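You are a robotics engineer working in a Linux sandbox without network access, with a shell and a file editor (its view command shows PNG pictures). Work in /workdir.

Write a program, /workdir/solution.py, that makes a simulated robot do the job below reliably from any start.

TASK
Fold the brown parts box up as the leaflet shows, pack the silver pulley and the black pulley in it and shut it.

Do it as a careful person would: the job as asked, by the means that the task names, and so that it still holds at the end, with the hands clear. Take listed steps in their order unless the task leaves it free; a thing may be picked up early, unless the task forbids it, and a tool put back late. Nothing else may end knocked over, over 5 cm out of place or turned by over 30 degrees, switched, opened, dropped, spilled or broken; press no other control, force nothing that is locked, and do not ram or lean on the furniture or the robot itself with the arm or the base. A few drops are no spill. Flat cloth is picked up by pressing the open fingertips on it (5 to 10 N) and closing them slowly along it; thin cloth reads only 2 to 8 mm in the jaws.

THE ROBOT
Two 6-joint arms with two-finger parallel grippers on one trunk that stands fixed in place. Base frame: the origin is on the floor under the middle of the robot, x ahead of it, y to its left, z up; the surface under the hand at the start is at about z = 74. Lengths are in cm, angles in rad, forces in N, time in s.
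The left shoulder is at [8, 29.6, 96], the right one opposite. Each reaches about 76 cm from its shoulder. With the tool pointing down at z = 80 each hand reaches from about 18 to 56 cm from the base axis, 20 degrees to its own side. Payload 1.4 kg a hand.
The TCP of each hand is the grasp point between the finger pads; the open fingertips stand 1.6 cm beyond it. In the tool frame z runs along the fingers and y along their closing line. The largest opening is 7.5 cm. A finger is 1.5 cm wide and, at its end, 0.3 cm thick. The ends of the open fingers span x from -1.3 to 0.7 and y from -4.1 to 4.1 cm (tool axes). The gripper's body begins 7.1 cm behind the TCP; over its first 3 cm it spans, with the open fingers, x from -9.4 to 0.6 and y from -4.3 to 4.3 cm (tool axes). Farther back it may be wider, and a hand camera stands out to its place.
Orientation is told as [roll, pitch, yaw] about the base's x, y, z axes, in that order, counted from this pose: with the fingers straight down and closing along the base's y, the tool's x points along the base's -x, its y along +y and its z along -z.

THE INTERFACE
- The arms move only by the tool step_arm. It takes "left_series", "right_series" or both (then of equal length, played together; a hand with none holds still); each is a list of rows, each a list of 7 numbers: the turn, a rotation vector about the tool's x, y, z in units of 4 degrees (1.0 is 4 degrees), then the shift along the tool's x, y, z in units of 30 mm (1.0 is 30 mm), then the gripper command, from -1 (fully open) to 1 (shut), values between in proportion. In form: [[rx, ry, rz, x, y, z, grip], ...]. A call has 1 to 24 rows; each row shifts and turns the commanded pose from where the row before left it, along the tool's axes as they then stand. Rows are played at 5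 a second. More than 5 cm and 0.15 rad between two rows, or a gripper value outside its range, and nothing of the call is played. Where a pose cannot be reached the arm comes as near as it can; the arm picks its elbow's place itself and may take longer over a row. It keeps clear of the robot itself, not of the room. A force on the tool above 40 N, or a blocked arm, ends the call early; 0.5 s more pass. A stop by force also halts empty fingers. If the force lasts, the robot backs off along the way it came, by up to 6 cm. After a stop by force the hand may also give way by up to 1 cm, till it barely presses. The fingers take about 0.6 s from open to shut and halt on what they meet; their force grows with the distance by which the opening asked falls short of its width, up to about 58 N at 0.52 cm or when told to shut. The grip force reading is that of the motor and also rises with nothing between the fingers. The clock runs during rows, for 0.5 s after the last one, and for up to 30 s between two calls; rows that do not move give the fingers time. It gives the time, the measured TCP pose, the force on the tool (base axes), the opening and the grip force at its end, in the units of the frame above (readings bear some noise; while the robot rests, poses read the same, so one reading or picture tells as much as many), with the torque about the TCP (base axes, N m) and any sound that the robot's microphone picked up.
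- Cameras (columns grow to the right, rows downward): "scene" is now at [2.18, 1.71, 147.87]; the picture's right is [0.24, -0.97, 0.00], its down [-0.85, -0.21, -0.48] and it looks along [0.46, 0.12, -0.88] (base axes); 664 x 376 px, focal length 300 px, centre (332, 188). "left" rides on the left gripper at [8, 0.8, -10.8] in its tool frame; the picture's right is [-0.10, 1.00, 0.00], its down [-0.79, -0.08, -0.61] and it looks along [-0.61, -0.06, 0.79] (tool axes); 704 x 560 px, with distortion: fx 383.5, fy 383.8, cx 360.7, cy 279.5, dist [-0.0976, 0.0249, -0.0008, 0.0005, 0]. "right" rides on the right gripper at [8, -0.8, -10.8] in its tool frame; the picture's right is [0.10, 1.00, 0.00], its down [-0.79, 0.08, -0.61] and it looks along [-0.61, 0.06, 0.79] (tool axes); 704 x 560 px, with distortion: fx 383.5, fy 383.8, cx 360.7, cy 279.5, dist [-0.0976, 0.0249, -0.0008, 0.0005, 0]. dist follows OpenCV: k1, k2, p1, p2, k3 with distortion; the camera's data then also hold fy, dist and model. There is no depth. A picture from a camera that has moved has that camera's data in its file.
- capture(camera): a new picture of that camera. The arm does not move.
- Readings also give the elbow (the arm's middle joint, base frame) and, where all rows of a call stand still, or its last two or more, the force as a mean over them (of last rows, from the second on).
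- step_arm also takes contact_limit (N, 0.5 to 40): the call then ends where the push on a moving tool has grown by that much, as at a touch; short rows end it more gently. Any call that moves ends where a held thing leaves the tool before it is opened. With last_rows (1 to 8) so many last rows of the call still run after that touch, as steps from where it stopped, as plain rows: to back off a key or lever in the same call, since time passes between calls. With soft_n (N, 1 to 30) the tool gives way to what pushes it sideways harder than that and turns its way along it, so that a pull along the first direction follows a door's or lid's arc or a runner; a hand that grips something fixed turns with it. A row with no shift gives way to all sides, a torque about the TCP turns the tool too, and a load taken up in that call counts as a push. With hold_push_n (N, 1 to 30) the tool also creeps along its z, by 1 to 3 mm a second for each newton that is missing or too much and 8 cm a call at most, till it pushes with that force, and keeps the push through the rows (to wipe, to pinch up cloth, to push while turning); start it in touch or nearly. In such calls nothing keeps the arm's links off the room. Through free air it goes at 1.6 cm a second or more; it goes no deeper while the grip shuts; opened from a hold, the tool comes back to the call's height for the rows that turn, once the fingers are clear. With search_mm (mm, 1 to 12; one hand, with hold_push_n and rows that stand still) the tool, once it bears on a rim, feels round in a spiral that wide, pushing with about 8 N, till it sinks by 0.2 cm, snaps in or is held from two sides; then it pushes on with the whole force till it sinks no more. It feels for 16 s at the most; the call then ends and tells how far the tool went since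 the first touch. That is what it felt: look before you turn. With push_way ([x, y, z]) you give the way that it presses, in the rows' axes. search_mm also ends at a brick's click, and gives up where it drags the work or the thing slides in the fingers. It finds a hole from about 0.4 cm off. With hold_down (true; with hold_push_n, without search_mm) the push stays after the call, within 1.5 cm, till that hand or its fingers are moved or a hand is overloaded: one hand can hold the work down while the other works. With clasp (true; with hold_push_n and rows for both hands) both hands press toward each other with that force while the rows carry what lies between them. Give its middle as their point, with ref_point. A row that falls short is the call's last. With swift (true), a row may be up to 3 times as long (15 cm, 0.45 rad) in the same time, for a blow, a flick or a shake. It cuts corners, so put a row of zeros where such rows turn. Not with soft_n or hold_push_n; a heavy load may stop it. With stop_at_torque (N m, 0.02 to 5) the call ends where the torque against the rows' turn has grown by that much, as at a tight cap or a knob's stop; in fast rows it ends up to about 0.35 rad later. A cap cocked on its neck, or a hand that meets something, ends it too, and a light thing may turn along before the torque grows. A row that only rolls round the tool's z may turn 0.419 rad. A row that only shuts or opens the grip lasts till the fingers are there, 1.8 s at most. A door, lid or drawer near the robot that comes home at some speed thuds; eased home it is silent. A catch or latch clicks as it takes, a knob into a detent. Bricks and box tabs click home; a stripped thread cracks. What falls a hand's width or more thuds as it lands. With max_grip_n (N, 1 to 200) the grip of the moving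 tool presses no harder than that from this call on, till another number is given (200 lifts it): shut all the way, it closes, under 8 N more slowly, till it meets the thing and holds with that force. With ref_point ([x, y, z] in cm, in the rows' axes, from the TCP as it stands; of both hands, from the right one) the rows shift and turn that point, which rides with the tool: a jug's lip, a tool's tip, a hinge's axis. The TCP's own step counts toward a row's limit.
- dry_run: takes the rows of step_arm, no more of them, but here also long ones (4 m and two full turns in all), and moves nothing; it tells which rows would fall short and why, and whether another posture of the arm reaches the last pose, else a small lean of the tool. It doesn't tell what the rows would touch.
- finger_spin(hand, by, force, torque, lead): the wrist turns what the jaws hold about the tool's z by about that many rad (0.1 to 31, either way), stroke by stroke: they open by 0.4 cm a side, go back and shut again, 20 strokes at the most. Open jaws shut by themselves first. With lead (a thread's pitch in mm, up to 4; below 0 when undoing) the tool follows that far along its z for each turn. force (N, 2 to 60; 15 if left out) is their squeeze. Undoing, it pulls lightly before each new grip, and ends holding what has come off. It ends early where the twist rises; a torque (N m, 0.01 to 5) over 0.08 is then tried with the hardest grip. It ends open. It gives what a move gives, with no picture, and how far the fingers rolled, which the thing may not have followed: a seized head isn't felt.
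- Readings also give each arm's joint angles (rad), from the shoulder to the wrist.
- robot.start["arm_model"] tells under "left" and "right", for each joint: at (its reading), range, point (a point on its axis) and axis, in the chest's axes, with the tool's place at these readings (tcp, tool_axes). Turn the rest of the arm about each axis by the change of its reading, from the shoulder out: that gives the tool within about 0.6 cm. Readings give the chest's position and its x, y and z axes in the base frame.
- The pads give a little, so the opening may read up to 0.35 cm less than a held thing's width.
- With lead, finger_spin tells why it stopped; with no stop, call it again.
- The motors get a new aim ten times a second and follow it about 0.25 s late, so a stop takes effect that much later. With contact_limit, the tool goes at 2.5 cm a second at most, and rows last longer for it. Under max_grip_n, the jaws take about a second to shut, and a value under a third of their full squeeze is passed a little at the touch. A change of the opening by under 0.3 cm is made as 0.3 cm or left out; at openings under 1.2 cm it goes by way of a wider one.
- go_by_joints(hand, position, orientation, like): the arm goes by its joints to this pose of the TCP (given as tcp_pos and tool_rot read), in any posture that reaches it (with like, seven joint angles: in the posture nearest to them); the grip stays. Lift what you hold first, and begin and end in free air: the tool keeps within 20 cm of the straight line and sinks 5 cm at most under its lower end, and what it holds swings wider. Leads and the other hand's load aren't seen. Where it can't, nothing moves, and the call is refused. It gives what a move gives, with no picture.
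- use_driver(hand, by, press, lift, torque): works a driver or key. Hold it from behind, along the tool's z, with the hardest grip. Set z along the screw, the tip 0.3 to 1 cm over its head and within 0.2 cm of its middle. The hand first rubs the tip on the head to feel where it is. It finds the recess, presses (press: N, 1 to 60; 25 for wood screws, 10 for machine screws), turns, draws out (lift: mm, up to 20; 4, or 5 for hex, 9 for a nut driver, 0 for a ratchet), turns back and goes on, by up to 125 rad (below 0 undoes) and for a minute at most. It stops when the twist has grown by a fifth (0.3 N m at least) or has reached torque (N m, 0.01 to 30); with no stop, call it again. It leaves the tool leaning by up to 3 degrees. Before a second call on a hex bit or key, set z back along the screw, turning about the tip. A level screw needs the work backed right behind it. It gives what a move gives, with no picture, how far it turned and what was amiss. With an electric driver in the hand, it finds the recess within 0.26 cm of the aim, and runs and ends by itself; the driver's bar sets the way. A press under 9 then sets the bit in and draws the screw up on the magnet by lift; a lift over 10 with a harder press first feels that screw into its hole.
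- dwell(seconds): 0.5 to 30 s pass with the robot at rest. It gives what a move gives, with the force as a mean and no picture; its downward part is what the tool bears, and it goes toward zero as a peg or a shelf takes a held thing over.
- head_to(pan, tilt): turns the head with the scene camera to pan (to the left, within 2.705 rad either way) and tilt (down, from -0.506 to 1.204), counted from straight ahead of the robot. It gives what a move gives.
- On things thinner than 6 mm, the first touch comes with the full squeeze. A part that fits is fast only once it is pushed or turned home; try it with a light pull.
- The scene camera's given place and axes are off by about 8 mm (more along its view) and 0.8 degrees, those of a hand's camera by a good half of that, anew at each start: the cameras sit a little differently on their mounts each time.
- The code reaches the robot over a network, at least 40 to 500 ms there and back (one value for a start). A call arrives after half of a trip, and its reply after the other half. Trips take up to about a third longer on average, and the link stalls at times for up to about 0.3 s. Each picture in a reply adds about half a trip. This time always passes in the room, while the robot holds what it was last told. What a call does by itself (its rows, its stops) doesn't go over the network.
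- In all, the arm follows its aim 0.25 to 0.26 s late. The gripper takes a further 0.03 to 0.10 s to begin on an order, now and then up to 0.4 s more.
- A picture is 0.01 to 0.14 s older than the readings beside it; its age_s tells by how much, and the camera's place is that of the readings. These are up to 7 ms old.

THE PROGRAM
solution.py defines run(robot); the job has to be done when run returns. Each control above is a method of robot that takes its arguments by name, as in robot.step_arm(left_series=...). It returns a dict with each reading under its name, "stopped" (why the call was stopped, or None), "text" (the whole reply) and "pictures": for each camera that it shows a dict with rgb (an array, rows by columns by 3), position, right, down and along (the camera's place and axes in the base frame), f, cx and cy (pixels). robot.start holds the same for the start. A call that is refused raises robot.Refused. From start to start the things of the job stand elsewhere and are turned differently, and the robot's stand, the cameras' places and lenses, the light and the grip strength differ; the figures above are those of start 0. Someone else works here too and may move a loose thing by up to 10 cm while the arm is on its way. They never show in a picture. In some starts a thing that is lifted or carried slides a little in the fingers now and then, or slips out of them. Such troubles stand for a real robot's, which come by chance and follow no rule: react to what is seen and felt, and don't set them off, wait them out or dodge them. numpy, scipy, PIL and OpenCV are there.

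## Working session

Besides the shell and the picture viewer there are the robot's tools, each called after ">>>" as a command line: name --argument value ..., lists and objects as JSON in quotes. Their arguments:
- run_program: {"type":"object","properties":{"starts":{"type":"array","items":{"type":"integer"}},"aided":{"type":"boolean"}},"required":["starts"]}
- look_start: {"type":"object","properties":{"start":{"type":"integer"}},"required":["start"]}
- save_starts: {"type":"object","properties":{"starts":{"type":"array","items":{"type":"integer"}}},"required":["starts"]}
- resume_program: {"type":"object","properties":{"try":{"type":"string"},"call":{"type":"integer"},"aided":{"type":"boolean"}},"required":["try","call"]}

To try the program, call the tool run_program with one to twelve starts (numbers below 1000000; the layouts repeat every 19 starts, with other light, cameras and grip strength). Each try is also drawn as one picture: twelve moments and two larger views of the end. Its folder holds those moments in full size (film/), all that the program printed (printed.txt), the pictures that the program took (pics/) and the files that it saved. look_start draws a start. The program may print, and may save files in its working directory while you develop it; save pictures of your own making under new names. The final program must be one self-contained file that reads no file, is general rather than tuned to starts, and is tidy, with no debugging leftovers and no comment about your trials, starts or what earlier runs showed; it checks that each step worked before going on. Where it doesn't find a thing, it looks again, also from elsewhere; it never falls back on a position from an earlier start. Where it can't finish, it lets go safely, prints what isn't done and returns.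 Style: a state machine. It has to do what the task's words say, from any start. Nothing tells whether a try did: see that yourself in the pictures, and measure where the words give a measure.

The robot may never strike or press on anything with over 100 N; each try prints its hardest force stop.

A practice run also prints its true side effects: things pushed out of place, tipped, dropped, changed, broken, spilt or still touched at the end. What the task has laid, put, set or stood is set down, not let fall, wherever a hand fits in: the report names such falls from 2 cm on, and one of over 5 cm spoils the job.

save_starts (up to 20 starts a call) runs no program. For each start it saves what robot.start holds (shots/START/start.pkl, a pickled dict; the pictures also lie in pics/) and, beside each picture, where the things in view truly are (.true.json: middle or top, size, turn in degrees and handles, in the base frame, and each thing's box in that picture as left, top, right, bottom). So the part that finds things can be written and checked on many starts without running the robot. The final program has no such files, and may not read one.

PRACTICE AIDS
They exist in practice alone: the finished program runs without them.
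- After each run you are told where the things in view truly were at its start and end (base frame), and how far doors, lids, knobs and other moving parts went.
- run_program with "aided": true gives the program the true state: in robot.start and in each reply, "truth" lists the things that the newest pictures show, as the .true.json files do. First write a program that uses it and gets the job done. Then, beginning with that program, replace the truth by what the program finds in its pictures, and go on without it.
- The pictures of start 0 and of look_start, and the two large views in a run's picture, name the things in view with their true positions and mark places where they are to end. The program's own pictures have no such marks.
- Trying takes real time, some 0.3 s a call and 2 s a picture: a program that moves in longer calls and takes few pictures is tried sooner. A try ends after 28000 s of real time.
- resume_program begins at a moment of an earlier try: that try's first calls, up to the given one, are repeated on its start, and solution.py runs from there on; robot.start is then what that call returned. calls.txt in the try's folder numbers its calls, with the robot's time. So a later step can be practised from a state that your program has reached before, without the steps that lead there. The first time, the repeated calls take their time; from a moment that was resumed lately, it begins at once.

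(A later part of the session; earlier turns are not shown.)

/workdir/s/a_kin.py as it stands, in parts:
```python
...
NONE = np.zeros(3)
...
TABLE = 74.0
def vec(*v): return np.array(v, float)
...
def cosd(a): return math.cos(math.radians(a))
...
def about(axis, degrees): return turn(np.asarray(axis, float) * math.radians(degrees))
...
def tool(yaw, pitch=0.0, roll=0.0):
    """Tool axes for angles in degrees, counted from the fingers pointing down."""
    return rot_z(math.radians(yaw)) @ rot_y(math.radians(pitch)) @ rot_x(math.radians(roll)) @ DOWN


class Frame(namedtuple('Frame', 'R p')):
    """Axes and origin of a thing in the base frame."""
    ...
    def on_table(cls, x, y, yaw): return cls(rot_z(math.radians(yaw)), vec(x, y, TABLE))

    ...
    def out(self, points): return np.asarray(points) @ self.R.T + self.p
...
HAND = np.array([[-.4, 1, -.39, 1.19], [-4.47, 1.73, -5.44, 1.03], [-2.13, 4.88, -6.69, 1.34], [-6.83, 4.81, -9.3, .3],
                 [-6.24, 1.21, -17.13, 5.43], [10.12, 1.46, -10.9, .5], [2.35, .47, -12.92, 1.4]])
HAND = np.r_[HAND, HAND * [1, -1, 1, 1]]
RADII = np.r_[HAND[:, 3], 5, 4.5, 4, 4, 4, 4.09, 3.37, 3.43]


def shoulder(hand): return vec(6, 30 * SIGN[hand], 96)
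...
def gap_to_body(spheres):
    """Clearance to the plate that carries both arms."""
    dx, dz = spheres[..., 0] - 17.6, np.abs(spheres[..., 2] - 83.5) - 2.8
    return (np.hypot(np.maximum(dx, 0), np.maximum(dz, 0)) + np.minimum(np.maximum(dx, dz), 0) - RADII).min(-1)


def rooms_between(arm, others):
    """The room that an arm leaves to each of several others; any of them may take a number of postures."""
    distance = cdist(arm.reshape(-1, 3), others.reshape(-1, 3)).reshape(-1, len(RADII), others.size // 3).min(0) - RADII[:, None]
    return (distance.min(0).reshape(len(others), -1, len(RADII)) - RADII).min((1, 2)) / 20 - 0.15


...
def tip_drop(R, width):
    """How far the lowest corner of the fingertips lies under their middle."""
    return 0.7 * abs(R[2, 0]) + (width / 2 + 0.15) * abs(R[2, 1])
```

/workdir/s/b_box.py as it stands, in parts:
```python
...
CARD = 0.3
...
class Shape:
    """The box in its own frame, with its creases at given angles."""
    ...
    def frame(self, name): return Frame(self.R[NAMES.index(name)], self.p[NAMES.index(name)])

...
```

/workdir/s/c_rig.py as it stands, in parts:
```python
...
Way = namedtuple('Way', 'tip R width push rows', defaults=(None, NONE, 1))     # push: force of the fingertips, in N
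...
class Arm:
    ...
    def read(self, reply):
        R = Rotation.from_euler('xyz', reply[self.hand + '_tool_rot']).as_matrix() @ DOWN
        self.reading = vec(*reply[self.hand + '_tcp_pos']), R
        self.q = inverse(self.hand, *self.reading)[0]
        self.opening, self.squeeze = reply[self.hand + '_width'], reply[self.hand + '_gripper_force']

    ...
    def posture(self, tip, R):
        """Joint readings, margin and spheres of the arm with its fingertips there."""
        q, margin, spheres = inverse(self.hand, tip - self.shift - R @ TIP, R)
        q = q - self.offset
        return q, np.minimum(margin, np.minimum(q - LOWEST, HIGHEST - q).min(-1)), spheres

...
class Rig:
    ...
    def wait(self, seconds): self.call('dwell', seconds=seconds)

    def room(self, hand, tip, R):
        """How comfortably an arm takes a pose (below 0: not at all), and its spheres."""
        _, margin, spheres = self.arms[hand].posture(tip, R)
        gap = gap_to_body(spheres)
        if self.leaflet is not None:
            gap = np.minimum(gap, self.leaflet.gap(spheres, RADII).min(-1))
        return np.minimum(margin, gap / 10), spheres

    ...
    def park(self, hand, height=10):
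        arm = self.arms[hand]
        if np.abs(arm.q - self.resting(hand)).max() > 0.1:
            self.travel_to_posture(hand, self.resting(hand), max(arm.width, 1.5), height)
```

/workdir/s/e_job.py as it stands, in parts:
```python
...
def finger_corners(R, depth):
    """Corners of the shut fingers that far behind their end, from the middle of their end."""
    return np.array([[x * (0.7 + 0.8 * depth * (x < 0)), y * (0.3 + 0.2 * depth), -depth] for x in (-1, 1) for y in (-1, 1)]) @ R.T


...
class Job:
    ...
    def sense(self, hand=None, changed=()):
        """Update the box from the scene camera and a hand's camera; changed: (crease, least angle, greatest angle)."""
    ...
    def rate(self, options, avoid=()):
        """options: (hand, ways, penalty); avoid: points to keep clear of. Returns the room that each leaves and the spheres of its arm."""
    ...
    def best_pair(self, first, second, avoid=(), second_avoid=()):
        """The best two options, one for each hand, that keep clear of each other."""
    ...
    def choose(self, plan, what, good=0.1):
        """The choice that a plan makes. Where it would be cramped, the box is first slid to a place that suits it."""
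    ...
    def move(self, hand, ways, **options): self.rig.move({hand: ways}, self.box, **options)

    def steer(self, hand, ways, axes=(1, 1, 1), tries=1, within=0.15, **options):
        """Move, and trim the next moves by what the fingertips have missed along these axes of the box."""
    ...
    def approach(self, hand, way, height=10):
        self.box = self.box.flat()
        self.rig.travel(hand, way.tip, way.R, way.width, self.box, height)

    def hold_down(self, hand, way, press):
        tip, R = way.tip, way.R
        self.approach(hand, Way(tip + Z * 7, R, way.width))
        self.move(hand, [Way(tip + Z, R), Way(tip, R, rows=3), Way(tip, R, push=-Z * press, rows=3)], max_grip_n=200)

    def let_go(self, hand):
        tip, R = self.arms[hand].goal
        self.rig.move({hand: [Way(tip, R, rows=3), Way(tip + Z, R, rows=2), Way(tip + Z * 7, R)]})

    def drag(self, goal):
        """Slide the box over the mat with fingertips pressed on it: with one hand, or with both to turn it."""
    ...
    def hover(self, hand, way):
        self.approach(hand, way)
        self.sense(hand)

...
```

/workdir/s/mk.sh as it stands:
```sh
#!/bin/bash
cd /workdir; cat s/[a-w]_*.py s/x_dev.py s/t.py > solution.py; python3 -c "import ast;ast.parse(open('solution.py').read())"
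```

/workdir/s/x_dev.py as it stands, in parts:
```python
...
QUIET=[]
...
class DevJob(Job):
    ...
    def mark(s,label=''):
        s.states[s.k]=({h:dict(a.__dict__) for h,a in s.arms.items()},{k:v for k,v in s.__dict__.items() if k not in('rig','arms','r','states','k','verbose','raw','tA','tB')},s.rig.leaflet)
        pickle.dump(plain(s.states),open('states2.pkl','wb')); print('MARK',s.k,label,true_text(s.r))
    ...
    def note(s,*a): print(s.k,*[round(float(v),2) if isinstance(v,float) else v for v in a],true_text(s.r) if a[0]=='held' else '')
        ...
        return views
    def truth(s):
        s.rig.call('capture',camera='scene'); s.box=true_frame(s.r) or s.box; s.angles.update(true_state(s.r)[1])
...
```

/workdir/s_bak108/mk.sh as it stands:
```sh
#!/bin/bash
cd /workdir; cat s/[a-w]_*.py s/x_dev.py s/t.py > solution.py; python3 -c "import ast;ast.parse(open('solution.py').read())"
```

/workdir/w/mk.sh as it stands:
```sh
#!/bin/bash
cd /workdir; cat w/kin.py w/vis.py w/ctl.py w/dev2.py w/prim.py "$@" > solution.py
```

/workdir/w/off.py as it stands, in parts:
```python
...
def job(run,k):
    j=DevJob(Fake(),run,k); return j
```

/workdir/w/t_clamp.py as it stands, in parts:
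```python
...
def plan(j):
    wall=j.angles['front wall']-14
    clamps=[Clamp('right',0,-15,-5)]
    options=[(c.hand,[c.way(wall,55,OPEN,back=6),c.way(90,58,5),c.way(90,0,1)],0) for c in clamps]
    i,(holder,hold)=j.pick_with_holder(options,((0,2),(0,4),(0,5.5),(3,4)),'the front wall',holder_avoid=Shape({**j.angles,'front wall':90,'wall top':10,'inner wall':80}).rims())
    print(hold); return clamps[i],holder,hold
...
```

>>> resume_program --try "109_start6" --call 658 --aided true

```text
start 6: the program ran to its end; ended at 1774 s after 41 calls; force stops 0; side effects: none; picture: runs/111_start6/film.png
truly, at the start (base frame, cm): brown parts box middle [34.8, 3.3, 74.1], turned -19.0 degrees; silver pulley middle [51.8, -10.0, 75.3], turned 134.0 degrees; brown parts box inside top [34.9, 3.5, 74.3], turned -19.0 degrees; black pulley middle [29.3, -18.9, 75.3], turned 109.0 degrees; brown parts box left back ear middle [27.6, 16.4, 74.1], turned to 0.0 degrees (shut 90.0, open 0.0); brown parts box back wall middle [38.1, 12.9, 74.1], turned to -0.0 degrees (shut 90.0, open 0.0); brown parts box left side middle [24.3, 6.9, 74.1], turned to 0.0 degrees (shut 90.0, open 0.0); brown parts box left lid wing middle [31.7, 25.5, 74.1], turned to 0.0 degrees (shut 90.0, open 0.0); brown parts box lid middle [41.2, 22.0, 74.1], turned to 0.0 degrees (shut 90.0, open 0.0); brown parts box inner wall middle [30.1, -10.5, 74.1], turned to 0.0 degrees (shut 90.0, open 0.0); brown parts box right back ear middle [48.6, 9.3, 74.1], turned to 0.0 degrees (shut 90.0, open 0.0); brown parts box left front ear middle [21.0, -2.8, 74.1], turned to 0.0 degrees (shut 90.0, open 0.0); brown parts box wall top middle [30.8, -8.4, 74.1], turned to 0.0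 degrees (shut 90.0, open 0.0); brown parts box front wall middle [31.6, -6.3, 74.1], turned to -0.0 degrees (shut 90.0, open 0.0); brown parts box right side middle [45.3, -0.3, 74.1], turned to 0.0 degrees (shut 90.0, open 0.0); brown parts box right lid wing middle [50.9, 19.0, 74.1], turned to 0.0 degrees (shut 90.0, open 0.0)
truly, at the end (base frame, cm): brown parts box middle [36.3, 2.2, 74.2], turned 2.0 degrees; silver pulley middle [51.8, -10.0, 75.3], turned 133.0 degrees; brown parts box inside top [36.3, 2.4, 74.3], turned 2.0 degrees; brown parts box lid middle [35.6, 21.9, 74.1], turned to 0.0 degrees (shut 90.0, open 0.0); brown parts box right lid wing middle [44.0, 22.5, 75.6], turned to 101.5 degrees (shut 90.0, open 0.0); brown parts box left lid wing middle [26.8, 21.8, 75.6], turned to 87.1 degrees (shut 90.0, open 0.0); brown parts box back wall middle [36.0, 12.3, 74.2], turned to -0.0 degrees (shut 90.0, open 0.0); brown parts box lid flap middle [35.3, 29.3, 75.7], turned to 99.8 degrees (shut 90.0, open 0.0); brown parts box left back ear middle [29.2, 9.9, 76.0], turned to 87.4 degrees (shut 90.0, open 0.0); brown parts box right back ear middle [42.9, 10.1, 76.0], turned to 93.3 degrees (shut 90.0, open 0.0); brown parts box left side middle [27.2, 1.9, 76.1], turned to 91.9 degrees (shut 90.0, open 0.0); brown parts box right side middle [45.4, 2.5, 76.1], turned to 91.9 degrees (shut 90.0, open 0.0); brown parts box inner wall middle [36.6, -5.3, 76.2], turned to 96.5 degrees (shut 90.0, open 0.0); brown parts box wall top middle [36.6, -5.6, 78.1], turned to 82.4 degrees (shut 90.0, open 0.0); brown parts box front wall middle [36.6, -6.0, 76.1], turned to 89.3 degrees (shut 90.0, open 0.0); leaflet middle [71.7, 10.3, 87.3], turned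 -97.0 degrees
truly, parts that move: brown parts box left back ear turns from 90 (shut) to 0 (open) degrees: 0 at the start, 0 to 87.4 on the way, 87.4 at the end; brown parts box back wall turns from 90 (shut) to 0 (open) degrees: -0 at the start, -0 to -0 on the way, -0 at the end; brown parts box left side turns from 90 (shut) to 0 (open) degrees: 0 at the start, 0 to 91.9 on the way, 91.9 at the end; brown parts box left lid wing turns from 90 (shut) to 0 (open) degrees: 0 at the start, 0 to 87.2 on the way, 87.1 at the end; brown parts box lid turns from 90 (shut) to 0 (open) degrees: 0 at the start, 0 to 0 on the way, 0 at the end; brown parts box inner wall turns from 90 (shut) to 0 (open) degrees: 0 at the start, 0 to 96.5 on the way, 96.5 at the end; brown parts box right back ear turns from 90 (shut) to 0 (open) degrees: 0 at the start, 0 to 93.3 on the way, 93.3 at the end; brown parts box left front ear turns from 90 (shut) to 0 (open) degrees: 0 at the start, 0 to 0 on the way, 0 at the end
 [-0.33 -0.18  0.27] [-0.5  1.   0.3] w0.0/0.0 g44.2 F [ 4.  2. -2.] RW=51 B(36.3,2.2,74.2,2.0,0)
  678 l to [11.3  22.3   1.21] err [-0.31 -0.18  0.24] [-0.5  1.5  0.3] w0.0/0.0 g44.8 F [ 3.  1. -2.] RW=51 B(36.3,2.2,74.2,2.0,0)
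  679 l to [10.49 22.3   1.95] err [ 0.23 -0.13 -0.22] [-0.5  1.2  0.3] w0.0/0.0 g44.7 F [ 9.  1. -1.] RW=57 B(36.3,2.2,74.2,2.0,0)
  680 l to [ 9.49 22.3   2.37] err [-0.48 -0.12 -0.14] [-0.4  2.4  0.2] w0.0/0.0 g43.9 F [7. 1. 1.] RW=91 B(36.3,2.2,74.2,2.0,0)
  681 l to [ 9.49 22.3   2.37] err [-0.48 -0.12 -0.16] [-0.3  2.8  0.1] w0.0/0.0 g45.2 F [2. 1. 1.] RW=91 B(36.3,2.2,74.2,2.0,0)
  682 l to [ 9.49 22.3   2.37] err [-0.44 -0.13 -0.16] [-0.4  3.7  0.1] w0.0/0.0 g44.2 F [ 3.  1. -0.] RW=90 B(36.3,2.2,74.2,2.0,0)
  683 l to [ 8.55 22.3   2.44] err [ 0.34 -0.13 -0.32] [-0.3  2.7  0.1] w0.0/0.0 g44.4 F [7. 1. 2.] RW=94 B(36.3,2.2,74.2,2.0,0)
  684 l to [ 8.55 22.3   2.44] err [ 0.1  -0.12 -0.33] [-0.3  2.8  0.1] w0.0/0.0 g44.7 F [7. 1. 0.] RW=100 B(36.3,2.2,74.2,2.0,0)
  685 l to [ 7.8  22.3   2.22] err [-1.04 -0.19 -0.22] [ 0.2  4.7 -0.2] w0.0/0.0 g44.7 F [ 5. -0.  2.] RW=142 B(36.3,2.2,74.2,2.0,0)
  686 l to [ 7.8  22.3   2.22] err [-1.04 -0.21 -0.21] [ 0.2  5.3 -0.2] w0.0/0.0 g44.8 F [2. 1. 2.] RW=142 B(36.3,2.2,74.2,2.0,0)
  687 l to [ 7.8  22.3   2.22] err [-1.04 -0.21 -0.21] [ 0.2  5.3 -0.2] w0.0/0.0 g45.1 F [ 3. -0.  2.] RW=142 B(36.3,2.2,74.2,2.0,0)
  688 l to [ 7.17 22.3   1.76] err [-0.79 -0.17 -0.37] [ 0.6  5.2 -0.4] w0.0/0.0 g44.3 F [ 6. -0.  1.] RW=157 B(36.3,2.2,74.2,2.0,0)
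  689 l to [ 7.17 22.3   1.76] err [-0.87 -0.18 -0.35] [ 0.6  5.3 -0.4] w0.0/0.0 g44.7 F [ 5. -0.  2.] RW=158 B(36.3,2.2,74.2,2.0,0)
  690 l to [ 7.17 22.3   1.76] err [-0.95 -0.15 -0.38] [ 0.6  5.4 -0.4] w0.0/0.0 g44.6 F [ 3. -1.  1.] RW=158 B(36.3,2.2,74.2,2.0,0)
  691 l to [ 6.74 22.3   1.11] err [-0.66 -0.16 -0.19] [ 0.7  4.4 -0.2] w0.0/0.0 g44.5 F [6. 0. 2.] RW=169 B(36.3,2.2,74.2,2.0,0)
  692 l to [ 6.74 22.3   1.11] err [-0.68 -0.15 -0.19] [ 0.6  4.4 -0.3] w0.0/0.0 g44.7 F [2. 1. 3.] RW=169 B(36.3,2.2,74.2,2.0,0)
  693 l to [ 6.74 22.3   1.11] err [-0.68 -0.13 -0.2 ] [ 0.6  4.4 -0.3] w0.0/0.0 g44.3 F [2. 0. 4.] RW=169 B(36.3,2.2,74.2,2.0,0)
  694 l to [ 6.74 22.3   1.11] err [-0.48 -0.04 -0.24] [ 0.6  4.  -0.2] w0.0/0.0 g44.7 F [ 1. -1.  3.] RW=169 B(36.3,2.2,74.2,2.0,0)
695 held right wing RW=169 B(36.3,2.2,74.2,2.0,0)
  see 699 left [-0.03  0.58 -0.17] 192/0.64 184/0.50 RW=104 BAD FL 95 true 100
MARK 699 rw RW=102 B(36.3,2.2,74.2,2.0,0)
```

```bash
cd /workdir; cat >> s/e_job.py <<'E'

    # ---- the lid

    def lid_at(self, swing):
        """The lid's frame when it has swung that far from the mat; the back wall stands up first."""
        bent = self.angles['lid']
        back = min(90, swing - min(bent, 10))
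        return Shape({**self.angles, 'back wall': back, 'lid': swing - back}).frame('lid')

    def front_holds(self):
        return [(hand, [Way(vec(x, -7.85, z + tip_drop(R, 0)), R, 0.0) for z in (9, 4.2, 2.5)], 0.001 * lean)
                for hand in SIGN for R, lean in upright_tools((0, 14, 28, 40)) for x in (-6, 0, 6)]

    def raise_back(self):
        """Take the lid by a wing and swing it up, so that the back wall stands."""
        def way(grip, swing, width=0.0, back=0.0, rows=1):
            _, side, yaw, tilt = grip
            R, wing = about(X, np.interp(swing, (0, 95), tilt)) @ tool(yaw), Shape(self.angles).frame(side + ' wing')
            point = wing.out(vec(-SIGN[side] * (8.68 + 1.3), 22.5, 0)) - Z * CARD / 2
            return Way(self.lid_at(swing).out(point) - R[:, 2] * back, R, width, NONE, rows)
        grips = list(product(SIGN, SIGN, (-90, 90), ((0, 35), (-10, 35), (10, 35))))
        options = [(g[0], [way(g, 0, 4, 7)] + [way(g, swing) for swing in (0, 45, 95)] + [way(g, 55, 4, 6)], 0.03 * (way(g, 0).R[1, 0] < 0)) for g in grips]
        holds = self.front_holds()
        i, j = self.choose(lambda: self.best_pair(options, holds), 'the lid')
        grip, hand, (holder, (_, hold, _), _) = grips[i], grips[i][0], holds[j]
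        self.note('raise', grip, holder, hold.tip, hold.R[:, 2])
        self.rig.park(hand)
        self.hold_down(holder, hold, 12)
        self.hover(hand, way(grip, 0, 4, 7))
        self.steer(hand, [way(grip, 0, 4, rows=4)], tries=2)
        self.move(hand, [way(grip, 0, rows=7)], max_grip_n=10)
        for stage in np.array_split(np.linspace(0, 95, 20), 4):
            self.steer(hand, [way(grip, swing) for swing in stage], axes=(0.5, 0.5, 0.5))
        self.rig.wait(15)
        self.note('held')
        self.move(hand, [way(grip, swing) for swing in np.linspace(95, 62, 8)])
        self.move(hand, [way(grip, 62, 4, rows=5), way(grip, 62, 4, 7)], max_grip_n=200)
        self.let_go(holder)
        self.sense(None, [('back wall', 20, 95), ('lid', -10, 30)])

    def close_lid(self):
        """Push the lid over from behind with the shut fingertips and press it home."""
        now = self.angles['back wall'] + self.angles['lid']

        def way(pusher, swing, off=0.0, push=0.0, rows=1):
            _, yaw, lean, x = pusher
            R, lid = about(X, -np.interp(swing, (80, 150), (lean, 0))) @ tool(yaw), self.lid_at(swing)
            reach = (finger_corners(R, 0) @ lid.R[:, 2]).max()
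            return Way(lid.out(vec(x, 24, -CARD / 2 - reach - off)), R, 0.0, lid.R[:, 2] * push, rows)
        pushers = list(product(SIGN, range(-120, 121, 30), (40, 55), (-3, 0, 3)))
        options = [(p[0], [way(p, now, 3)] + [way(p, swing) for swing in (75, 105, 135)], 0.002 * (55 - p[2])) for p in pushers]
        holds = self.front_holds()
        i, j = self.choose(lambda: self.best_pair(options, holds), 'the lid')
        pusher, hand, (holder, (_, hold, _), _) = pushers[i], pushers[i][0], holds[j]
        self.note('close', pusher, holder, hold.tip, hold.R[:, 2])
        self.rig.park(hand, 24)
        self.hold_down(holder, hold, 12)
        start = way(pusher, now, 3)
        self.approach(hand, start._replace(tip=start.tip + vec(0, 8, 8)), 24)
        self.move(hand, [start._replace(tip=start.tip + vec(0, 8, 0)), start])
        for stage in np.array_split(np.linspace(now, 135, 18), 4):
            self.steer(hand, [way(pusher, swing) for swing in stage], axes=(0.5, 0.5, 0.5))
        self.let_go(holder)
        self.rig.park(holder)
        self.mark('135')
        for stage in np.array_split(np.linspace(135, 180, 16), 8):
            self.steer(hand, [way(pusher, swing) for swing in stage], axes=(0.5, 0.5, 0.5))
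        for force in (5, 10, 15):
            self.move(hand, [way(pusher, 180, push=force, rows=4)])
        self.rig.wait(10)
        self.note('held')
        self.mark('pressed')
        self.move(hand, [way(pusher, 180, rows=4), way(pusher, 180, 1, rows=4), way(pusher, 180, 12, rows=10)])
        self.rig.wait(5)
E
cat > s/t.py <<'E'
def run(robot):
    j=DevJob(robot,'111',699); QUIET[:]='LBE','RBE','LS','RS','LFE','RFE','FW','WT','IW'
    j.verbose=False
    j.raise_back(); j.mark('bw'); j.truth()
    j.close_lid(); j.truth(); j.mark('closed')
E
sh s/mk.sh; cat w/off.py | head -40
```

```text
import sys,glob,pickle,time
src=''.join(open(f).read() for f in sorted(glob.glob('/workdir/s/[a-x]_*.py')))
exec(src)
def loadv(f):
    d=unplain(pickle.load(open(f,'rb'))); p=d['pic']
    cam=d['eye'] or Frame(np.array([p['right'],p['down'],p['along']]).T,p['position'])
    return View(p,cam,d['box']),d
def draw(v,angles,sc=1):
    im=cv2.resize(v.rgb,None,fx=sc,fy=sc,interpolation=cv2.INTER_CUBIC); sh=Shape(angles); e=v.edges(sh)
    if not len(e.panel): return im
    _,st,cl=v.answers(e,2 if v.close else 1)
    for p,s,c,b,g in zip(e.pixels,st.max(1),cl,e.bare,e.sign):
        col=(0,0,255) if not c else (255,0,0) if s<0.035 else (0,255,0) if b else (255,255,0) if g==1 else (0,255,255) if g<0 else (255,255,255)
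        cv2.circle(im,tuple(np.round(((p+.5)*sc-.5)*16).astype(int).tolist()),int(14 if sc==1 else 20),col,-1,cv2.LINE_AA,4)
    return im
def mont(ims,cols,out='/workdir/w/a.png'):
    H=max(i.shape[0] for i in ims);W=max(i.shape[1] for i in ims); o=np.zeros((H*((len(ims)+cols-1)//cols),W*cols,3),'u1')
    for k,i in enumerate(ims): o[k//cols*H:k//cols*H+i.shape[0],k%cols*W:k%cols*W+i.shape[1]]=i
    cv2.imwrite(out,o[...,::-1])
def ang(A): return ' '.join(f'{SHORT[k]}={A[k]:.1f}' for k in A if abs(A[k])>1.5)
def loads(f):
    d=unplain(pickle.load(open(f,'rb'))); box=d['before'][0].flat()
    return [View(r['pic'],r['eye'],box) for r in d['raw']],d
class Fake:
    class Refused(Exception): pass
    def __init__(s): s.start=pickle.load(open('/workdir/shots/6/start.pkl','rb'))
def job(run,k):
    j=DevJob(Fake(),run,k); return j
```

```bash
cd /workdir/w; cat >> off.py <<'E'
class Stop(Exception): pass
def dry(j,f,*a):
    """run a step up to its first call to the robot"""
    def stop(*a,**k): raise Stop()
    j.rig.call=stop; j.rig.park=stop; box=j.box; t=time.time()
    j.drag=lambda g: setattr(j,'box',g)
    try: getattr(j,f)(*a)
    except Stop: pass
    except Setback as e: print('SETBACK',e)
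    print('  %.1fs'%(time.time()-t)); j.box=box
E
cat > e.py <<'E'
from off import *
j=job('111',699); dry(j,'raise_back'); j.angles.update({'back wall':52,'lid':4}); dry(j,'close_lid')
E
python3 e.py
```

```text
699 relocate the lid -inf [36.27  8.78 -6.65] 0.12 
699 worth the lid 0.13 
699 raise ('left', 'left', -90, (0, 35)) right [ 6.   -7.85  4.51] [ 0.    0.64 -0.77] 
  0.9s
699 worth the lid 0.19 
699 close ('left', 0, 55, 3) right [-6.   -7.85  4.43] [ 0.    0.47 -0.88] 
  0.3s
```

>>> resume_program --try "111_start6" --call 699 --aided true

```text
start 6: the program ran to its end; ended at 1967 s after 71 calls; force stops 0; side effects: none; picture: runs/112_start6/film.png
truly, at the start (base frame, cm): brown parts box middle [34.8, 3.3, 74.1], turned -19.0 degrees; silver pulley middle [51.8, -10.0, 75.3], turned 134.0 degrees; brown parts box inside top [34.9, 3.5, 74.3], turned -19.0 degrees; black pulley middle [29.3, -18.9, 75.3], turned 109.0 degrees; brown parts box left back ear middle [27.6, 16.4, 74.1], turned to 0.0 degrees (shut 90.0, open 0.0); brown parts box back wall middle [38.1, 12.9, 74.1], turned to -0.0 degrees (shut 90.0, open 0.0); brown parts box left side middle [24.3, 6.9, 74.1], turned to 0.0 degrees (shut 90.0, open 0.0); brown parts box left lid wing middle [31.7, 25.5, 74.1], turned to 0.0 degrees (shut 90.0, open 0.0); brown parts box lid middle [41.2, 22.0, 74.1], turned to 0.0 degrees (shut 90.0, open 0.0); brown parts box inner wall middle [30.1, -10.5, 74.1], turned to 0.0 degrees (shut 90.0, open 0.0); brown parts box right back ear middle [48.6, 9.3, 74.1], turned to 0.0 degrees (shut 90.0, open 0.0); brown parts box left front ear middle [21.0, -2.8, 74.1], turned to 0.0 degrees (shut 90.0, open 0.0); brown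 parts box wall top middle [30.8, -8.4, 74.1], turned to 0.0 degrees (shut 90.0, open 0.0); brown parts box front wall middle [31.6, -6.3, 74.1], turned to -0.0 degrees (shut 90.0, open 0.0); brown parts box right side middle [45.3, -0.3, 74.1], turned to 0.0 degrees (shut 90.0, open 0.0); brown parts box right lid wing middle [50.9, 19.0, 74.1], turned to 0.0 degrees (shut 90.0, open 0.0)
truly, at the end (base frame, cm): brown parts box middle [33.4, 9.4, 74.2], turned -9.0 degrees; silver pulley middle [51.8, -10.0, 75.3], turned 133.0 degrees; brown parts box inside top [33.5, 9.6, 74.3], turned -9.0 degrees; black pulley middle [29.3, -18.9, 75.3], turned 109.0 degrees; brown parts box wall top middle [32.3, 1.7, 78.1], turned to 82.4 degrees (shut 90.0, open 0.0); brown parts box front wall middle [32.2, 1.3, 76.1], turned to 89.3 degrees (shut 90.0, open 0.0); brown parts box left side middle [24.4, 10.8, 76.1], turned to 91.9 degrees (shut 90.0, open 0.0); brown parts box left back ear middle [27.8, 18.3, 76.0], turned to 87.4 degrees (shut 90.0, open 0.0); brown parts box right side middle [42.4, 8.1, 76.1], turned to 91.9 degrees (shut 90.0, open 0.0); brown parts box right back ear middle [41.4, 16.0, 76.0], turned to 93.3 degrees (shut 90.0, open 0.0); brown parts box back wall middle [34.9, 19.4, 74.1], turned to -0.0 degrees (shut 90.0, open 0.0); brown parts box left lid wing middle [27.3, 27.4, 80.6], turned to 87.3 degrees (shut 90.0, open 0.0); brown parts box lid middle [36.1, 26.9, 79.4], turned to 42.7 degrees (shut 90.0, open 0.0); brown parts box right lid wing middle [44.3, 24.9, 80.6], turned to 101.4 degrees (shut 90.0, open 0.0); brown parts box lid flap middle [36.7, 31.3, 85.5], turned to 99.8 degrees (shut 90.0, open 0.0); leaflet middle [71.7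, 10.3, 87.3], turned -97.0 degrees
truly, parts that move: brown parts box left back ear turns from 90 (shut) to 0 (open) degrees: 0 at the start, 0 to 87.4 on the way, 87.4 at the end; brown parts box back wall turns from 90 (shut) to 0 (open) degrees: -0 at the start, -0.1 to 14.4 on the way, -0 at the end; brown parts box left side turns from 90 (shut) to 0 (open) degrees: 0 at the start, 0 to 91.9 on the way, 91.9 at the end; brown parts box left lid wing turns from 90 (shut) to 0 (open) degrees: 0 at the start, 0 to 90.4 on the way, 87.3 at the end; brown parts box lid turns from 90 (shut) to 0 (open) degrees: 0 at the start, -0.9 to 89.3 on the way, 42.7 at the end; brown parts box inner wall turns from 90 (shut) to 0 (open) degrees: 0 at the start, 0 to 96.5 on the way, 96.5 at the end; brown parts box right back ear turns from 90 (shut) to 0 (open) degrees: 0 at the start, 0 to 93.3 on the way, 93.3 at the end; brown parts box left front ear turns from 90 (shut) to 0 (open) degrees: 0 at the start, 0 to 0 on the way, 0 at the end
699 relocate the lid -inf [36.27  8.78 -6.65] 0.12 
699 drag 1 True 0.2 {'right': array([-3. , -2. ,  0.6]), 'left': array([ 0. , 20. ,  0.3])} 
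  see 713 None [ 0.  -0.1  0. ] 629/0.56 BAD FL 92 true 100 BAD RW 97 true 101
713 relocate the lid -0.02 [ 32.41   9.83 -11.52] 0.17 
713 drag 1 True 0.22 {'right': array([ 3. , -2. ,  0.3]), 'left': array([ 0. , 20. ,  0.3])} 
  see 725 None [ 0.   -0.01  0.  ] 627/0.51 BAD FL 94 true 100 BAD RW 95 true 101 BAD RS 88 true 92
725 worth the lid 0.17 
725 raise ('left', 'left', -90, (0, 35)) right [ 6.   -7.85  4.41] [-0.45  0.45 -0.77] 
  see 730 left [-0.45 -0.05 -0.66] 410/0.45 517/0.48 BAD FW 85 true 89 BAD FL 93 true 100 BAD RW 96 true 101
738 held BW=12 LID=81 LW=90 RW=101 FL=100 B(33.1,8.8,76.3,-7.0,15)
  see 742 None [-0.13 -0.35  0.  ] 286/0.67 BW=32 LID=2 BAD RS 88 true 92 BAD FL 93 true 100 BAD LID 2 true 41 BAD BW 32 true 0 BAD RW 96 true 101
MARK 742 bw LID=41 LW=87 RW=101 FL=100 B(33.4,9.4,74.1,-9.0,0)
743 worth the lid 0.16 
743 close ('left', 90, 55, -3) right [ 6.   -7.85  4.28] [-0.17  0.17 -0.97] 
MARK 755 135 LID=43 LW=87 RW=101 FL=100 B(33.4,9.4,74.2,-9.0,0)
767 held LID=43 LW=87 RW=101 FL=100 B(33.4,9.4,74.2,-9.0,0)
MARK 767 pressed LID=43 LW=87 RW=101 FL=100 B(33.4,9.4,74.2,-9.0,0)
MARK 770 closed LID=43 LW=87 RW=101 FL=100 B(33.4,9.4,74.2,-9.0,0)
```

```bash
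cd /workdir; python3 - <<'E'
s=open('s/e_job.py').read()
a=s.index("    # ---- the lid")
s=s[:a]+'''    # ---- the lid

    def lid_at(self, swing):
        """The lid's frame when it has swung that far from the mat; the back wall stands up first."""
        back = np.clip(swing - self.angles['lid'], 0, 90)
        return Shape({**self.angles, 'back wall': back, 'lid': swing - back}).frame('lid')

    def floor_holds(self):
        """Ways to hold the box down by the front of its floor."""
        rims, spots = Shape(self.angles).rims(), ((-4, -3.5), (0, -3.5), (4, -3.5))
        return [(hand, [Way(vec(*spot, CARD + tip_drop(R, 0) + dz), R, 0.0) for dz in (7, 0, -2)], 0.001 * lean)
                for hand in SIGN for R, lean in upright_tools((0, 12, 22)) for spot in spots], rims

    def lift_lid(self):
        """Take the lid by its flap and pull it up off the mat."""
        def way(grip, swing, width=0.0, back=0.0, rows=1, pull=0.0):
            _, yaw, pitch, x = grip
            lid, flap = self.lid_at(swing), about(X, self.angles['flap']) @ Y
            R = lid.R @ about(X, self.angles['flap'] - 90) @ tool(yaw, pitch)
            return Way(lid.out(vec(x, 27.34, 0) + flap * (1.0 + back)), R, width, lid.R[:, 1] * pull, rows)
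        grips, (holds, rims) = list(product(SIGN, (0, 180), (-15, 0, 15), (-4, 0, 4))), self.floor_holds()
        options = [(g[0], [way(g, 0, 4, 7), way(g, 0), way(g, 50), way(g, 32, 4, 7)], 0.002 * abs(g[2])) for g in grips]
        i, j = self.choose(lambda: self.best_pair(options, holds, (), rims), 'the lid', 0.07)
        grip, hand, (holder, (_, hold, _), _) = grips[i], grips[i][0], holds[j]
        self.note('raise', grip, holder, hold.tip, hold.R[:, 2])
        self.rig.park(hand)
        self.hold_down(holder, hold, 16)
        self.hover(hand, way(grip, 0, 4, 7))
        self.steer(hand, [way(grip, 0, 4, rows=4)], tries=2)
        self.move(hand, [way(grip, 0, rows=7)], max_grip_n=15)
        for stage in np.array_split(np.linspace(0, 50, 12), 3):
            self.move(hand, [way(grip, swing, pull=2) for swing in stage])
        self.rig.wait(10)
        self.note('held')
        self.move(hand, [way(grip, swing) for swing in np.linspace(50, 32, 6)])
        self.move(hand, [way(grip, 32, 4, rows=5), way(grip, 32, 4, 7)], max_grip_n=200)
        self.let_go(holder)
        self.sense(None, [('back wall', 0, 60), ('lid', -5, 40)])

    def push_lid(self, goal):
        """Hold the box down with one hand, and push the lid over from behind with the other. Returns that hand and its ways."""
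        now = self.angles['back wall'] + self.angles['lid']

        def way(pusher, swing, off=0.0, push=0.0, rows=1):
            _, yaw, lean, x = pusher
            R, lid = about(X, -np.interp(swing, (80, 125, 170), (lean, 25, 0))) @ tool(yaw), self.lid_at(swing)
            reach = (np.r_[finger_corners(R, 0), finger_corners(R, 3)] @ lid.R[:, 2]).max()
            return Way(lid.out(vec(x, np.interp(swing, (25, 100, 150), (24, 25, 22)), -CARD / 2 - reach - off)), R, 0.0, lid.R[:, 2] * push, rows)
        pushers, (holds, rims) = list(product(SIGN, range(-120, 121, 30), (45, 55), (-3, 0, 3))), self.floor_holds()
        options = [(p[0], [way(p, now, 2)] + [way(p, swing) for swing in (75, min(goal, 120))], 0.003 * (55 - p[2]) + 0.0003 * abs(p[1])) for p in pushers]
        i, j = self.choose(lambda: self.best_pair(options, holds, (), rims), 'the lid', 0.07)
        pusher, hand, (holder, (_, hold, _), _) = pushers[i], pushers[i][0], holds[j]
        self.note('close', pusher, holder, hold.tip, hold.R[:, 2])
        self.rig.park(hand, 24)
        self.hold_down(holder, hold, 16)
        start = way(pusher, now, 2)
        behind = start.tip + Y * (4 * cosd(now) + 2)
        self.approach(hand, start._replace(tip=behind + Z * 6), 22)
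        self.steer(hand, [start._replace(tip=behind), start])
        for stage in np.array_split(np.linspace(now, min(goal, 120), 18), 4):
            self.steer(hand, [way(pusher, swing) for swing in stage], axes=(0.5, 0.5, 0.5))
        self.note('held')
        return hand, holder, lambda *arguments, **options: way(pusher, *arguments, **options)

    def raise_back(self):
        hand, holder, way = self.push_lid(105)
        self.rig.wait(20)
        self.note('held')
        self.move(hand, [way(swing) for swing in np.linspace(105, 45, 12)] + [way(45, 3)])
        self.move(hand, [way(45, 3)._replace(tip=way(45, 3).tip + shift) for shift in (vec(0, 5, 0), vec(0, 5, 12))])
        self.let_go(holder)
        self.sense(None, [('back wall', 20, 95), ('lid', -5, 40)])

    def close_lid(self):
        hand, holder, way = self.push_lid(180)
        self.let_go(holder)
        self.rig.park(holder)
        self.mark('120')
        for stage in np.array_split(np.linspace(120, 180, 18), 9):
            self.steer(hand, [way(swing) for swing in stage], axes=(0.5, 0.5, 0.5))
            self.note('held')
        for force in (5, 10, 15):
            self.move(hand, [way(180, push=force, rows=4)])
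        self.rig.wait(10)
        self.mark('pressed')
        self.move(hand, [way(180, rows=4), way(180, 1, rows=4), way(180, 12, rows=10)])
        self.rig.wait(5)
'''
open('s/e_job.py','w').write(s)
E
cat > s/t.py <<'E'
def run(robot):
    j=DevJob(robot,'111',699); QUIET[:]='LBE','RBE','LS','RS','LFE','RFE','FW','WT','IW'
    j.verbose=False
    j.lift_lid(); j.mark('lifted'); j.truth()
    j.raise_back(); j.mark('bw'); j.truth()
    j.close_lid(); j.truth(); j.mark('closed')
E
sh s/mk.sh; cd w; cat > e.py <<'E'
from off import *
j=job('111',699); dry(j,'lift_lid'); j.angles.update({'back wall':25,'lid':2}); dry(j,'raise_back'); j.angles.update({'back wall':52,'lid':4}); dry(j,'close_lid')
E
python3 e.py
```

```text
699 relocate the lid 0.03 [41.  8.  0.] 0.11 
699 worth the lid 0.12 
699 raise ('left', 0, -15, 4) right [-4.   -3.5   0.42] [ 0.26  0.26 -0.93] 
  0.7s
699 worth the lid 0.21 
699 close ('left', 0, 55, 3) right [-4.  -3.5  0.4] [ 0.    0.21 -0.98] 
  0.3s
699 worth the lid 0.15 
699 close ('left', 0, 55, 3) right [-4.   -3.5   0.48] [ 0.    0.37 -0.93] 
  0.5s
```

>>> resume_program --try "111_start6" --call 699 --aided true

```text
start 6: the program crashed; ended at 1863 s after 32 calls; force stops 1, the hardest at 40 N; side effects: pk box is still touched; picture: runs/113_start6/film.png
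truly, at the start (base frame, cm): brown parts box middle [34.8, 3.3, 74.1], turned -19.0 degrees; silver pulley middle [51.8, -10.0, 75.3], turned 134.0 degrees; brown parts box inside top [34.9, 3.5, 74.3], turned -19.0 degrees; black pulley middle [29.3, -18.9, 75.3], turned 109.0 degrees; brown parts box left back ear middle [27.6, 16.4, 74.1], turned to 0.0 degrees (shut 90.0, open 0.0); brown parts box back wall middle [38.1, 12.9, 74.1], turned to -0.0 degrees (shut 90.0, open 0.0); brown parts box left side middle [24.3, 6.9, 74.1], turned to 0.0 degrees (shut 90.0, open 0.0); brown parts box left lid wing middle [31.7, 25.5, 74.1], turned to 0.0 degrees (shut 90.0, open 0.0); brown parts box lid middle [41.2, 22.0, 74.1], turned to 0.0 degrees (shut 90.0, open 0.0); brown parts box inner wall middle [30.1, -10.5, 74.1], turned to 0.0 degrees (shut 90.0, open 0.0); brown parts box right back ear middle [48.6, 9.3, 74.1], turned to 0.0 degrees (shut 90.0, open 0.0); brown parts box left front ear middle [21.0, -2.8, 74.1], turned to 0.0 degrees (shut 90.0, open 0.0); brown parts box wall top middle [30.8, -8.4, 74.1], turned to 0.0 degrees (shut 90.0, open 0.0); brown parts box front wall middle [31.6, -6.3, 74.1], turned to -0.0 degrees (shut 90.0, open 0.0); brown parts box right side middle [45.3, -0.3, 74.1], turned to 0.0 degrees (shut 90.0, open 0.0); brown parts box right lid wing middle [50.9, 19.0, 74.1], turned to 0.0 degrees (shut 90.0, open 0.0)
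truly, at the end (base frame, cm): brown parts box middle [40.5, 6.9, 74.1], turned 6.0 degrees; silver pulley middle [51.8, -10.0, 75.3], turned 133.0 degrees; brown parts box inside top [40.5, 7.1, 74.3], turned 6.0 degrees; black pulley middle [29.3, -18.9, 75.3], turned 109.0 degrees; brown parts box left front ear middle [34.7, -1.6, 76.0], turned to 89.5 degrees (shut 90.0, open 0.0); brown parts box inner wall middle [41.3, -0.5, 76.2], turned to 96.5 degrees (shut 90.0, open 0.0); brown parts box front wall middle [41.4, -1.3, 76.1], turned to 89.3 degrees (shut 90.0, open 0.0); brown parts box wall top middle [41.3, -0.9, 78.1], turned to 82.4 degrees (shut 90.0, open 0.0); brown parts box left side middle [31.5, 5.9, 76.1], turned to 91.9 degrees (shut 90.0, open 0.0); brown parts box lid flap middle [37.6, 33.3, 79.5], turned to 93.6 degrees (shut 90.0, open 0.0); brown parts box lid middle [38.4, 26.3, 76.5], turned to -1.5 degrees (shut 90.0, open 0.0); brown parts box left back ear middle [32.8, 14.0, 76.0], turned to 87.5 degrees (shut 90.0, open 0.0); brown parts box right lid wing middle [46.8, 27.1, 78.0], turned to 101.4 degrees (shut 90.0, open 0.0); brown parts box right side middle [49.5, 7.9, 76.1], turned to 91.9 degrees (shut 90.0, open 0.0); brown parts box back wall middle [39.4, 16.9, 74.6], turned to 12.7 degrees (shut 90.0, open 0.0); brown parts box right back ear middle [46.5, 15.3, 76.0], turned to 93.3 degrees (shut 90.0, open 0.0)
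truly, parts that move: brown parts box left back ear turns from 90 (shut) to 0 (open) degrees: 0 at the start, 0 to 87.5 on the way, 87.5 at the end; brown parts box back wall turns from 90 (shut) to 0 (open) degrees: -0 at the start, -0 to 39.3 on the way, 12.7 at the end; brown parts box left side turns from 90 (shut) to 0 (open) degrees: 0 at the start, 0 to 91.9 on the way, 91.9 at the end; brown parts box left lid wing turns from 90 (shut) to 0 (open) degrees: 0 at the start, 0 to 87.1 on the way, 87.1 at the end; brown parts box lid turns from 90 (shut) to 0 (open) degrees: 0 at the start, -1.5 to 12.2 on the way, -1.5 at the end; brown parts box inner wall turns from 90 (shut) to 0 (open) degrees: 0 at the start, 0 to 96.5 on the way, 96.5 at the end; brown parts box right back ear turns from 90 (shut) to 0 (open) degrees: 0 at the start, 0 to 93.3 on the way, 93.3 at the end; brown parts box left front ear turns from 90 (shut) to 0 (open) degrees: 0 at the start, 0 to 89.5 on the way, 89.5 at the end
699 relocate the lid 0.03 [41.  8.  0.] 0.11 
699 drag 1 False 0.22 {'left': array([0. , 0. , 0.3])} 
  see 709 None [-0.04 -0.07  0.  ] 624/0.55 BAD FL 93 true 100 BAD RW 97 true 101
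709 worth the lid 0.11 
709 raise ('left', 0, -15, 4) right [-4.   -3.5   0.42] [ 0.26  0.26 -0.93] 
  see 714 left [-0.22  0.66 -0.16] 240/0.40 494/0.33 BAD FL 93 true 100 BAD RW 97 true 101
721 held BW=39 LID=12 LW=87 RW=101 FL=91 B(40.5,6.8,74.1,6.0,0)
  see 725 None [0.17 0.12 0.  ] 442/0.32 BW=13 LID=-0 BAD RW 96 true 101 BAD FL 90 true 94
MARK 725 lifted BW=13 LW=87 RW=101 FL=94 B(40.5,6.8,74.1,6.0,0)
726 worth the lid 0.2 
726 close ('left', 0, 55, 3) right [-4.   -3.5   0.36] [ 0.    0.37 -0.93] 
   NOTE 731 stopped in row 4 (left hand): the force on the tool passed its limit at 40 N (the readings are from after the stop); the commanded pose is now the measured one
Traceback (most recent call last):
  File "solution.py", line 1351, in run
    j.raise_back(); j.mark('bw'); j.truth()
    ~~~~~~~~~~~~^^
  File "solution.py", line 1239, in raise_back
    hand, holder, way = self.push_lid(105)
                        ~~~~~~~~~~~~~^^^^^
  File "solution.py", line 1232, in push_lid
    self.steer(hand, [start._replace(tip=behind), start])
    ~~~~~~~~~~^^^^^^^^^^^^^^^^^^^^^^^^^^^^^^^^^^^^^^^^^^^
  File "solution.py", line 845, in steer
    self.move(hand, ways, **options)
    ~~~~~~~~~^^^^^^^^^^^^^^^^^^^^^^^
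  File "solution.py", line 839, in move
    def move(self, hand, ways, **options): self.rig.move({hand: ways}, self.box, **options)
                                           ~~~~~~~~~~~~~^^^^^^^^^^^^^^^^^^^^^^^^^^^^^^^^^^^
  File "solution.py", line 325, in move
    self.play(tracks, **options)
    ~~~~~~~~~^^^^^^^^^^^^^^^^^^^
  File "solution.py", line 349, in play
    raise Setback(f'the move was cut short ({reply["stopped"] or "out of reach"})')
<run_path>.Setback: the move was cut short (stopped in row 4 (left hand): the force on the tool passed its limit at 40 N (the readings are from after the stop); the commanded pose is now the measured one)
```

```bash
cd /workdir; python3 - <<'E'
s=open('s/e_job.py').read()
a=s.index("    def lift_lid(self):")
b=s.index("    def push_lid(self, goal):")
s=s[:a]+'''    def raise_back(self):
        """Take the lid by a wing and swing it up, so that the back wall stands."""
        def way(grip, swing, width=0.0, back=0.0, rows=1, pull=0.0):
            _, side, y, lean = grip
            wing, lid = Shape(self.angles).frame(side + ' wing'), self.lid_at(swing)
            R = about(X, np.interp(swing, (35, 95), (0, 33))) @ tool(-90, 0, lean)
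            point = wing.out(vec(-SIGN[side] * (8.68 + 1.2), y, 0)) - Z * CARD / 2
            return Way(lid.out(point) - R[:, 2] * back, R, width, lid.R[:, 1] * pull, rows)
        grips, (holds, rims) = list(product(SIGN, SIGN, (18.5, 20, 21.5), (0,))), self.floor_holds()
        options = [(g[0], [way(g, 0, 4, 7)] + [way(g, swing) for swing in (0, 50, 95)] + [way(g, 58, 4, 8)], 0.01 * (g[2] - 18.5)) for g in grips]
        i, j = self.choose(lambda: self.best_pair(options, holds, (), rims), 'the lid', 0.07)
        grip, hand, (holder, (_, hold, _), _) = grips[i], grips[i][0], holds[j]
        self.note('raise', grip, holder, hold.tip, hold.R[:, 2])
        self.rig.park(hand)
        self.hold_down(holder, hold, 16)
        self.hover(hand, way(grip, 0, 4, 7))
        self.steer(hand, [way(grip, 0, 4, rows=4)], tries=2)
        self.move(hand, [way(grip, 0, rows=7)], max_grip_n=10)
        for stage in np.array_split(np.linspace(0, 95, 20), 4):
            self.steer(hand, [way(grip, swing, pull=2) for swing in stage], axes=(0.5, 0.5, 0.5))
            self.note('held')
        self.rig.wait(15)
        self.note('held')
        self.move(hand, [way(grip, swing) for swing in np.linspace(95, 58, 8)])
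        self.move(hand, [way(grip, 58, 4, rows=5), way(grip, 58, 4, 8)], max_grip_n=200)
        self.let_go(holder)
        self.sense(None, [('back wall', 0, 95), ('lid', -10, 60)])

'''+s[b:]
a=s.index("    def raise_back(self):\n        hand, holder, way = self.push_lid(105)")
b=s.index("    def close_lid(self):")
s=s[:a]+s[b:]
s=s.replace("((-4, -3.5), (0, -3.5), (4, -3.5))","((-4, -3), (0, -3), (4, -3))").replace("for R, lean in upright_tools((0, 12, 22)) for spot in spots], rims","for R, lean in upright_tools((0, 14, 27)) for spot in spots], rims")
open('s/e_job.py','w').write(s)
s=open('s/c_rig.py').read()
s=s.replace("        gap = gap_to_body(spheres)\n","        gap = np.minimum(gap_to_body(spheres), (spheres[..., 2] - RADII - TABLE + 1)[..., BULK].min(-1))\n")
open('s/c_rig.py','w').write(s)
s=open('s/a_kin.py').read()
s=s.replace("3.37, 3.43]\n","3.37, 3.43]\nBULK = np.r_[HAND[:, 2] < -6, [True] * 8]       # the spheres that are not on the fingers\n")
open('s/a_kin.py','w').write(s)
s=open('s/x_dev.py').read()
s=s.replace("    def truth(s):","    def drag(s,goal):\n        super().drag(goal); s.mark('dragged')\n    def truth(s):")
open('s/x_dev.py','w').write(s)
E
cat > s/t.py <<'E'
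def run(robot):
    j=DevJob(robot,'111',699); QUIET[:]='LBE','RBE','LS','RS','LFE','RFE','FW','WT','IW'
    j.verbose=False
    j.raise_back(); j.mark('bw'); j.truth()
    j.close_lid(); j.truth(); j.mark('closed')
E
sh s/mk.sh; cd w; cat > e.py <<'E'
from off import *
j=job('111',699); 
for x,y in product((34,38,42,46),(2,6,10)):
    j.box=Frame.on_table(x,y,0); j.fits=lambda b:False; print(x,y); dry(j,'raise_back')
E
python3 e.py | grep -v 's$' | grep -v reloc | paste - - - | cut -c1-170
```

```text
34 2	SETBACK the hands do not reach the lid	34 6
SETBACK the hands do not reach the lid	34 10	SETBACK the hands do not reach the lid
38 2	SETBACK the hands do not reach the lid	38 6
SETBACK the hands do not reach the lid	38 10	SETBACK the hands do not reach the lid
42 2	SETBACK the hands do not reach the lid	42 6
SETBACK the hands do not reach the lid	42 10	SETBACK the hands do not reach the lid
46 2	SETBACK the hands do not reach the lid	46 6
SETBACK the hands do not reach the lid	46 10	SETBACK the hands do not reach the lid
```

```bash
cd /workdir/w; cat > e.py <<'E'
from off import *
j=job('111',699); j.box=Frame.on_table(40,8,0)
def bp(a,b,av=(),av2=()):
    r,s=j.rate(a); r2,s2=j.rate(b,av2); print(r.round(2), (r2>0.04).sum(), r2.max())
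    for i in np.nonzero(r>0)[0]:
        ok=np.nonzero((r2>0.04)&np.array([o[0]!=a[i][0] for o in b]))[0]
        if len(ok): g=rooms_between(s[i],s2[ok]); print(i,g.max(),b[ok[np.argmax(g)]][1][1].tip,b[ok[np.argmax(g)]][1][1].R[:,2])
    for k in (6,9):
      for w in a[k-6][1]: print(j.arms['left'].posture(j.box.out(w.tip),w.R)[:2])
    raise Stop
j.best_pair=bp; dry(j,'raise_back')
E
python3 e.py
```

```text
[ 0.22  0.17  0.12 -0.33 -0.35 -0.38 -0.65 -0.66 -0.79 -1.42 -1.53 -1.65] 485 0.6442779681956168
0 -0.16741360922640708 [ 4.   -3.    0.52] [ 0.    0.45 -0.89]
1 -0.1602167957012998 [ 4.   -3.    0.52] [ 0.    0.45 -0.89]
2 -0.12471324907711301 [ 4.   -3.    0.37] [ 0.    0.45 -0.89]
(array([ 0.28,  0.15,  2.25,  0.75,  1.53, -1.28]), np.float64(0.7745263985824309))
(array([ 0.28,  0.36,  2.35,  0.44,  1.53, -1.28]), np.float64(0.6830023712435938))
(array([ 0.52,  0.27,  2.11,  0.84,  1.66, -1.04]), np.float64(0.6944271536634885))
(array([ 0.85,  0.73,  1.55,  1.32,  1.9 , -0.63]), np.float64(0.21528295271117792))
(array([ 0.64,  0.25,  1.8 ,  1.24,  1.71, -0.91]), np.float64(0.2952435265632103))
(array([ 0.17,  0.73,  1.4 ,  1.03,  1.53, -1.39]), np.float64(0.5061847608327097))
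(array([ 0.17,  0.84,  1.49,  0.82,  1.53, -1.39]), np.float64(0.6623560998163744))
(array([ 0.33,  0.82,  1.25,  1.13,  1.67, -1.23]), np.float64(0.402007398240537))
(array([ 0.59,  1.42,  0.22,  1.86,  2.  , -0.88]), np.float64(-0.3260303349771738))
(array([ 0.42,  0.88,  0.82,  1.55,  1.74, -1.14]), np.float64(-0.010071198382784141))
  0.2s
```

```bash
cd /workdir; python3 - <<'E'
s=open('s/e_job.py').read()
s=s.replace("np.interp(swing, (35, 95), (0, 33))) @ tool(-90, 0, lean)","np.interp(swing, (0, 45, 75), (-10, -10, 12))) @ tool(-90, 0, lean)")
s=s.replace("[way(g, swing) for swing in (0, 50, 95)] + [way(g, 58, 4, 8)]","[way(g, swing) for swing in (0, 50, 75)] + [way(g, 42, 4, 8)]")
s=s.replace("np.linspace(0, 95, 20), 4)","np.linspace(0, 75, 16), 4)").replace("np.linspace(95, 58, 8)","np.linspace(75, 42, 7)").replace("[way(grip, 58, 4, rows=5), way(grip, 58, 4, 8)]","[way(grip, 42, 4, rows=5), way(grip, 42, 4, 8)]")
open('s/e_job.py','w').write(s)
E
sh s/mk.sh; cd w; cat > e.py <<'E'
from off import *
j=job('111',699); j.note=lambda *a: None
def table(f,*a,xs=(33,36,39,42,45,48),ys=(-2,2,6,10,14),yaw=0):
    print(f,a,'yaw',yaw)
    for y in ys:
        row=[]
        for x in xs:
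            j.box=Frame.on_table(x,y,yaw)
            def ch(plan,what,good=0): row.append(plan()[0]); raise Stop
            j.choose=ch
            try: getattr(j,f)(*a)
            except Stop: pass
        print(y,np.array(row).round(2))
table('raise_back')
j.angles.update({'back wall':35,'lid':2}); table('close_lid')
E
python3 e.py; sed -n '/^def table/,/print(y/p' e.py | sed 's/def table(f/def table(j,f/' >> off.py
```

```text
raise_back () yaw 0
-2 [0.12 0.13 0.13 0.13 0.13 0.13]
2 [0.12 0.19 0.13 0.13 0.13 0.11]
6 [0.12 0.19 0.19 0.14 0.13 0.12]
10 [0.12 0.19 0.19 0.17 0.12 0.09]
14 [ 0.12  0.19  0.19  0.16  0.12 -0.11]
close_lid () yaw 0
-2 [0.14 0.16 0.17 0.17 0.17 0.14]
2 [0.14 0.16 0.17 0.17 0.17 0.12]
6 [0.14 0.16 0.17 0.14 0.14 0.11]
10 [0.14 0.14 0.14 0.14 0.1  0.07]
14 [0.14 0.13 0.11 0.07 0.07 0.04]
```

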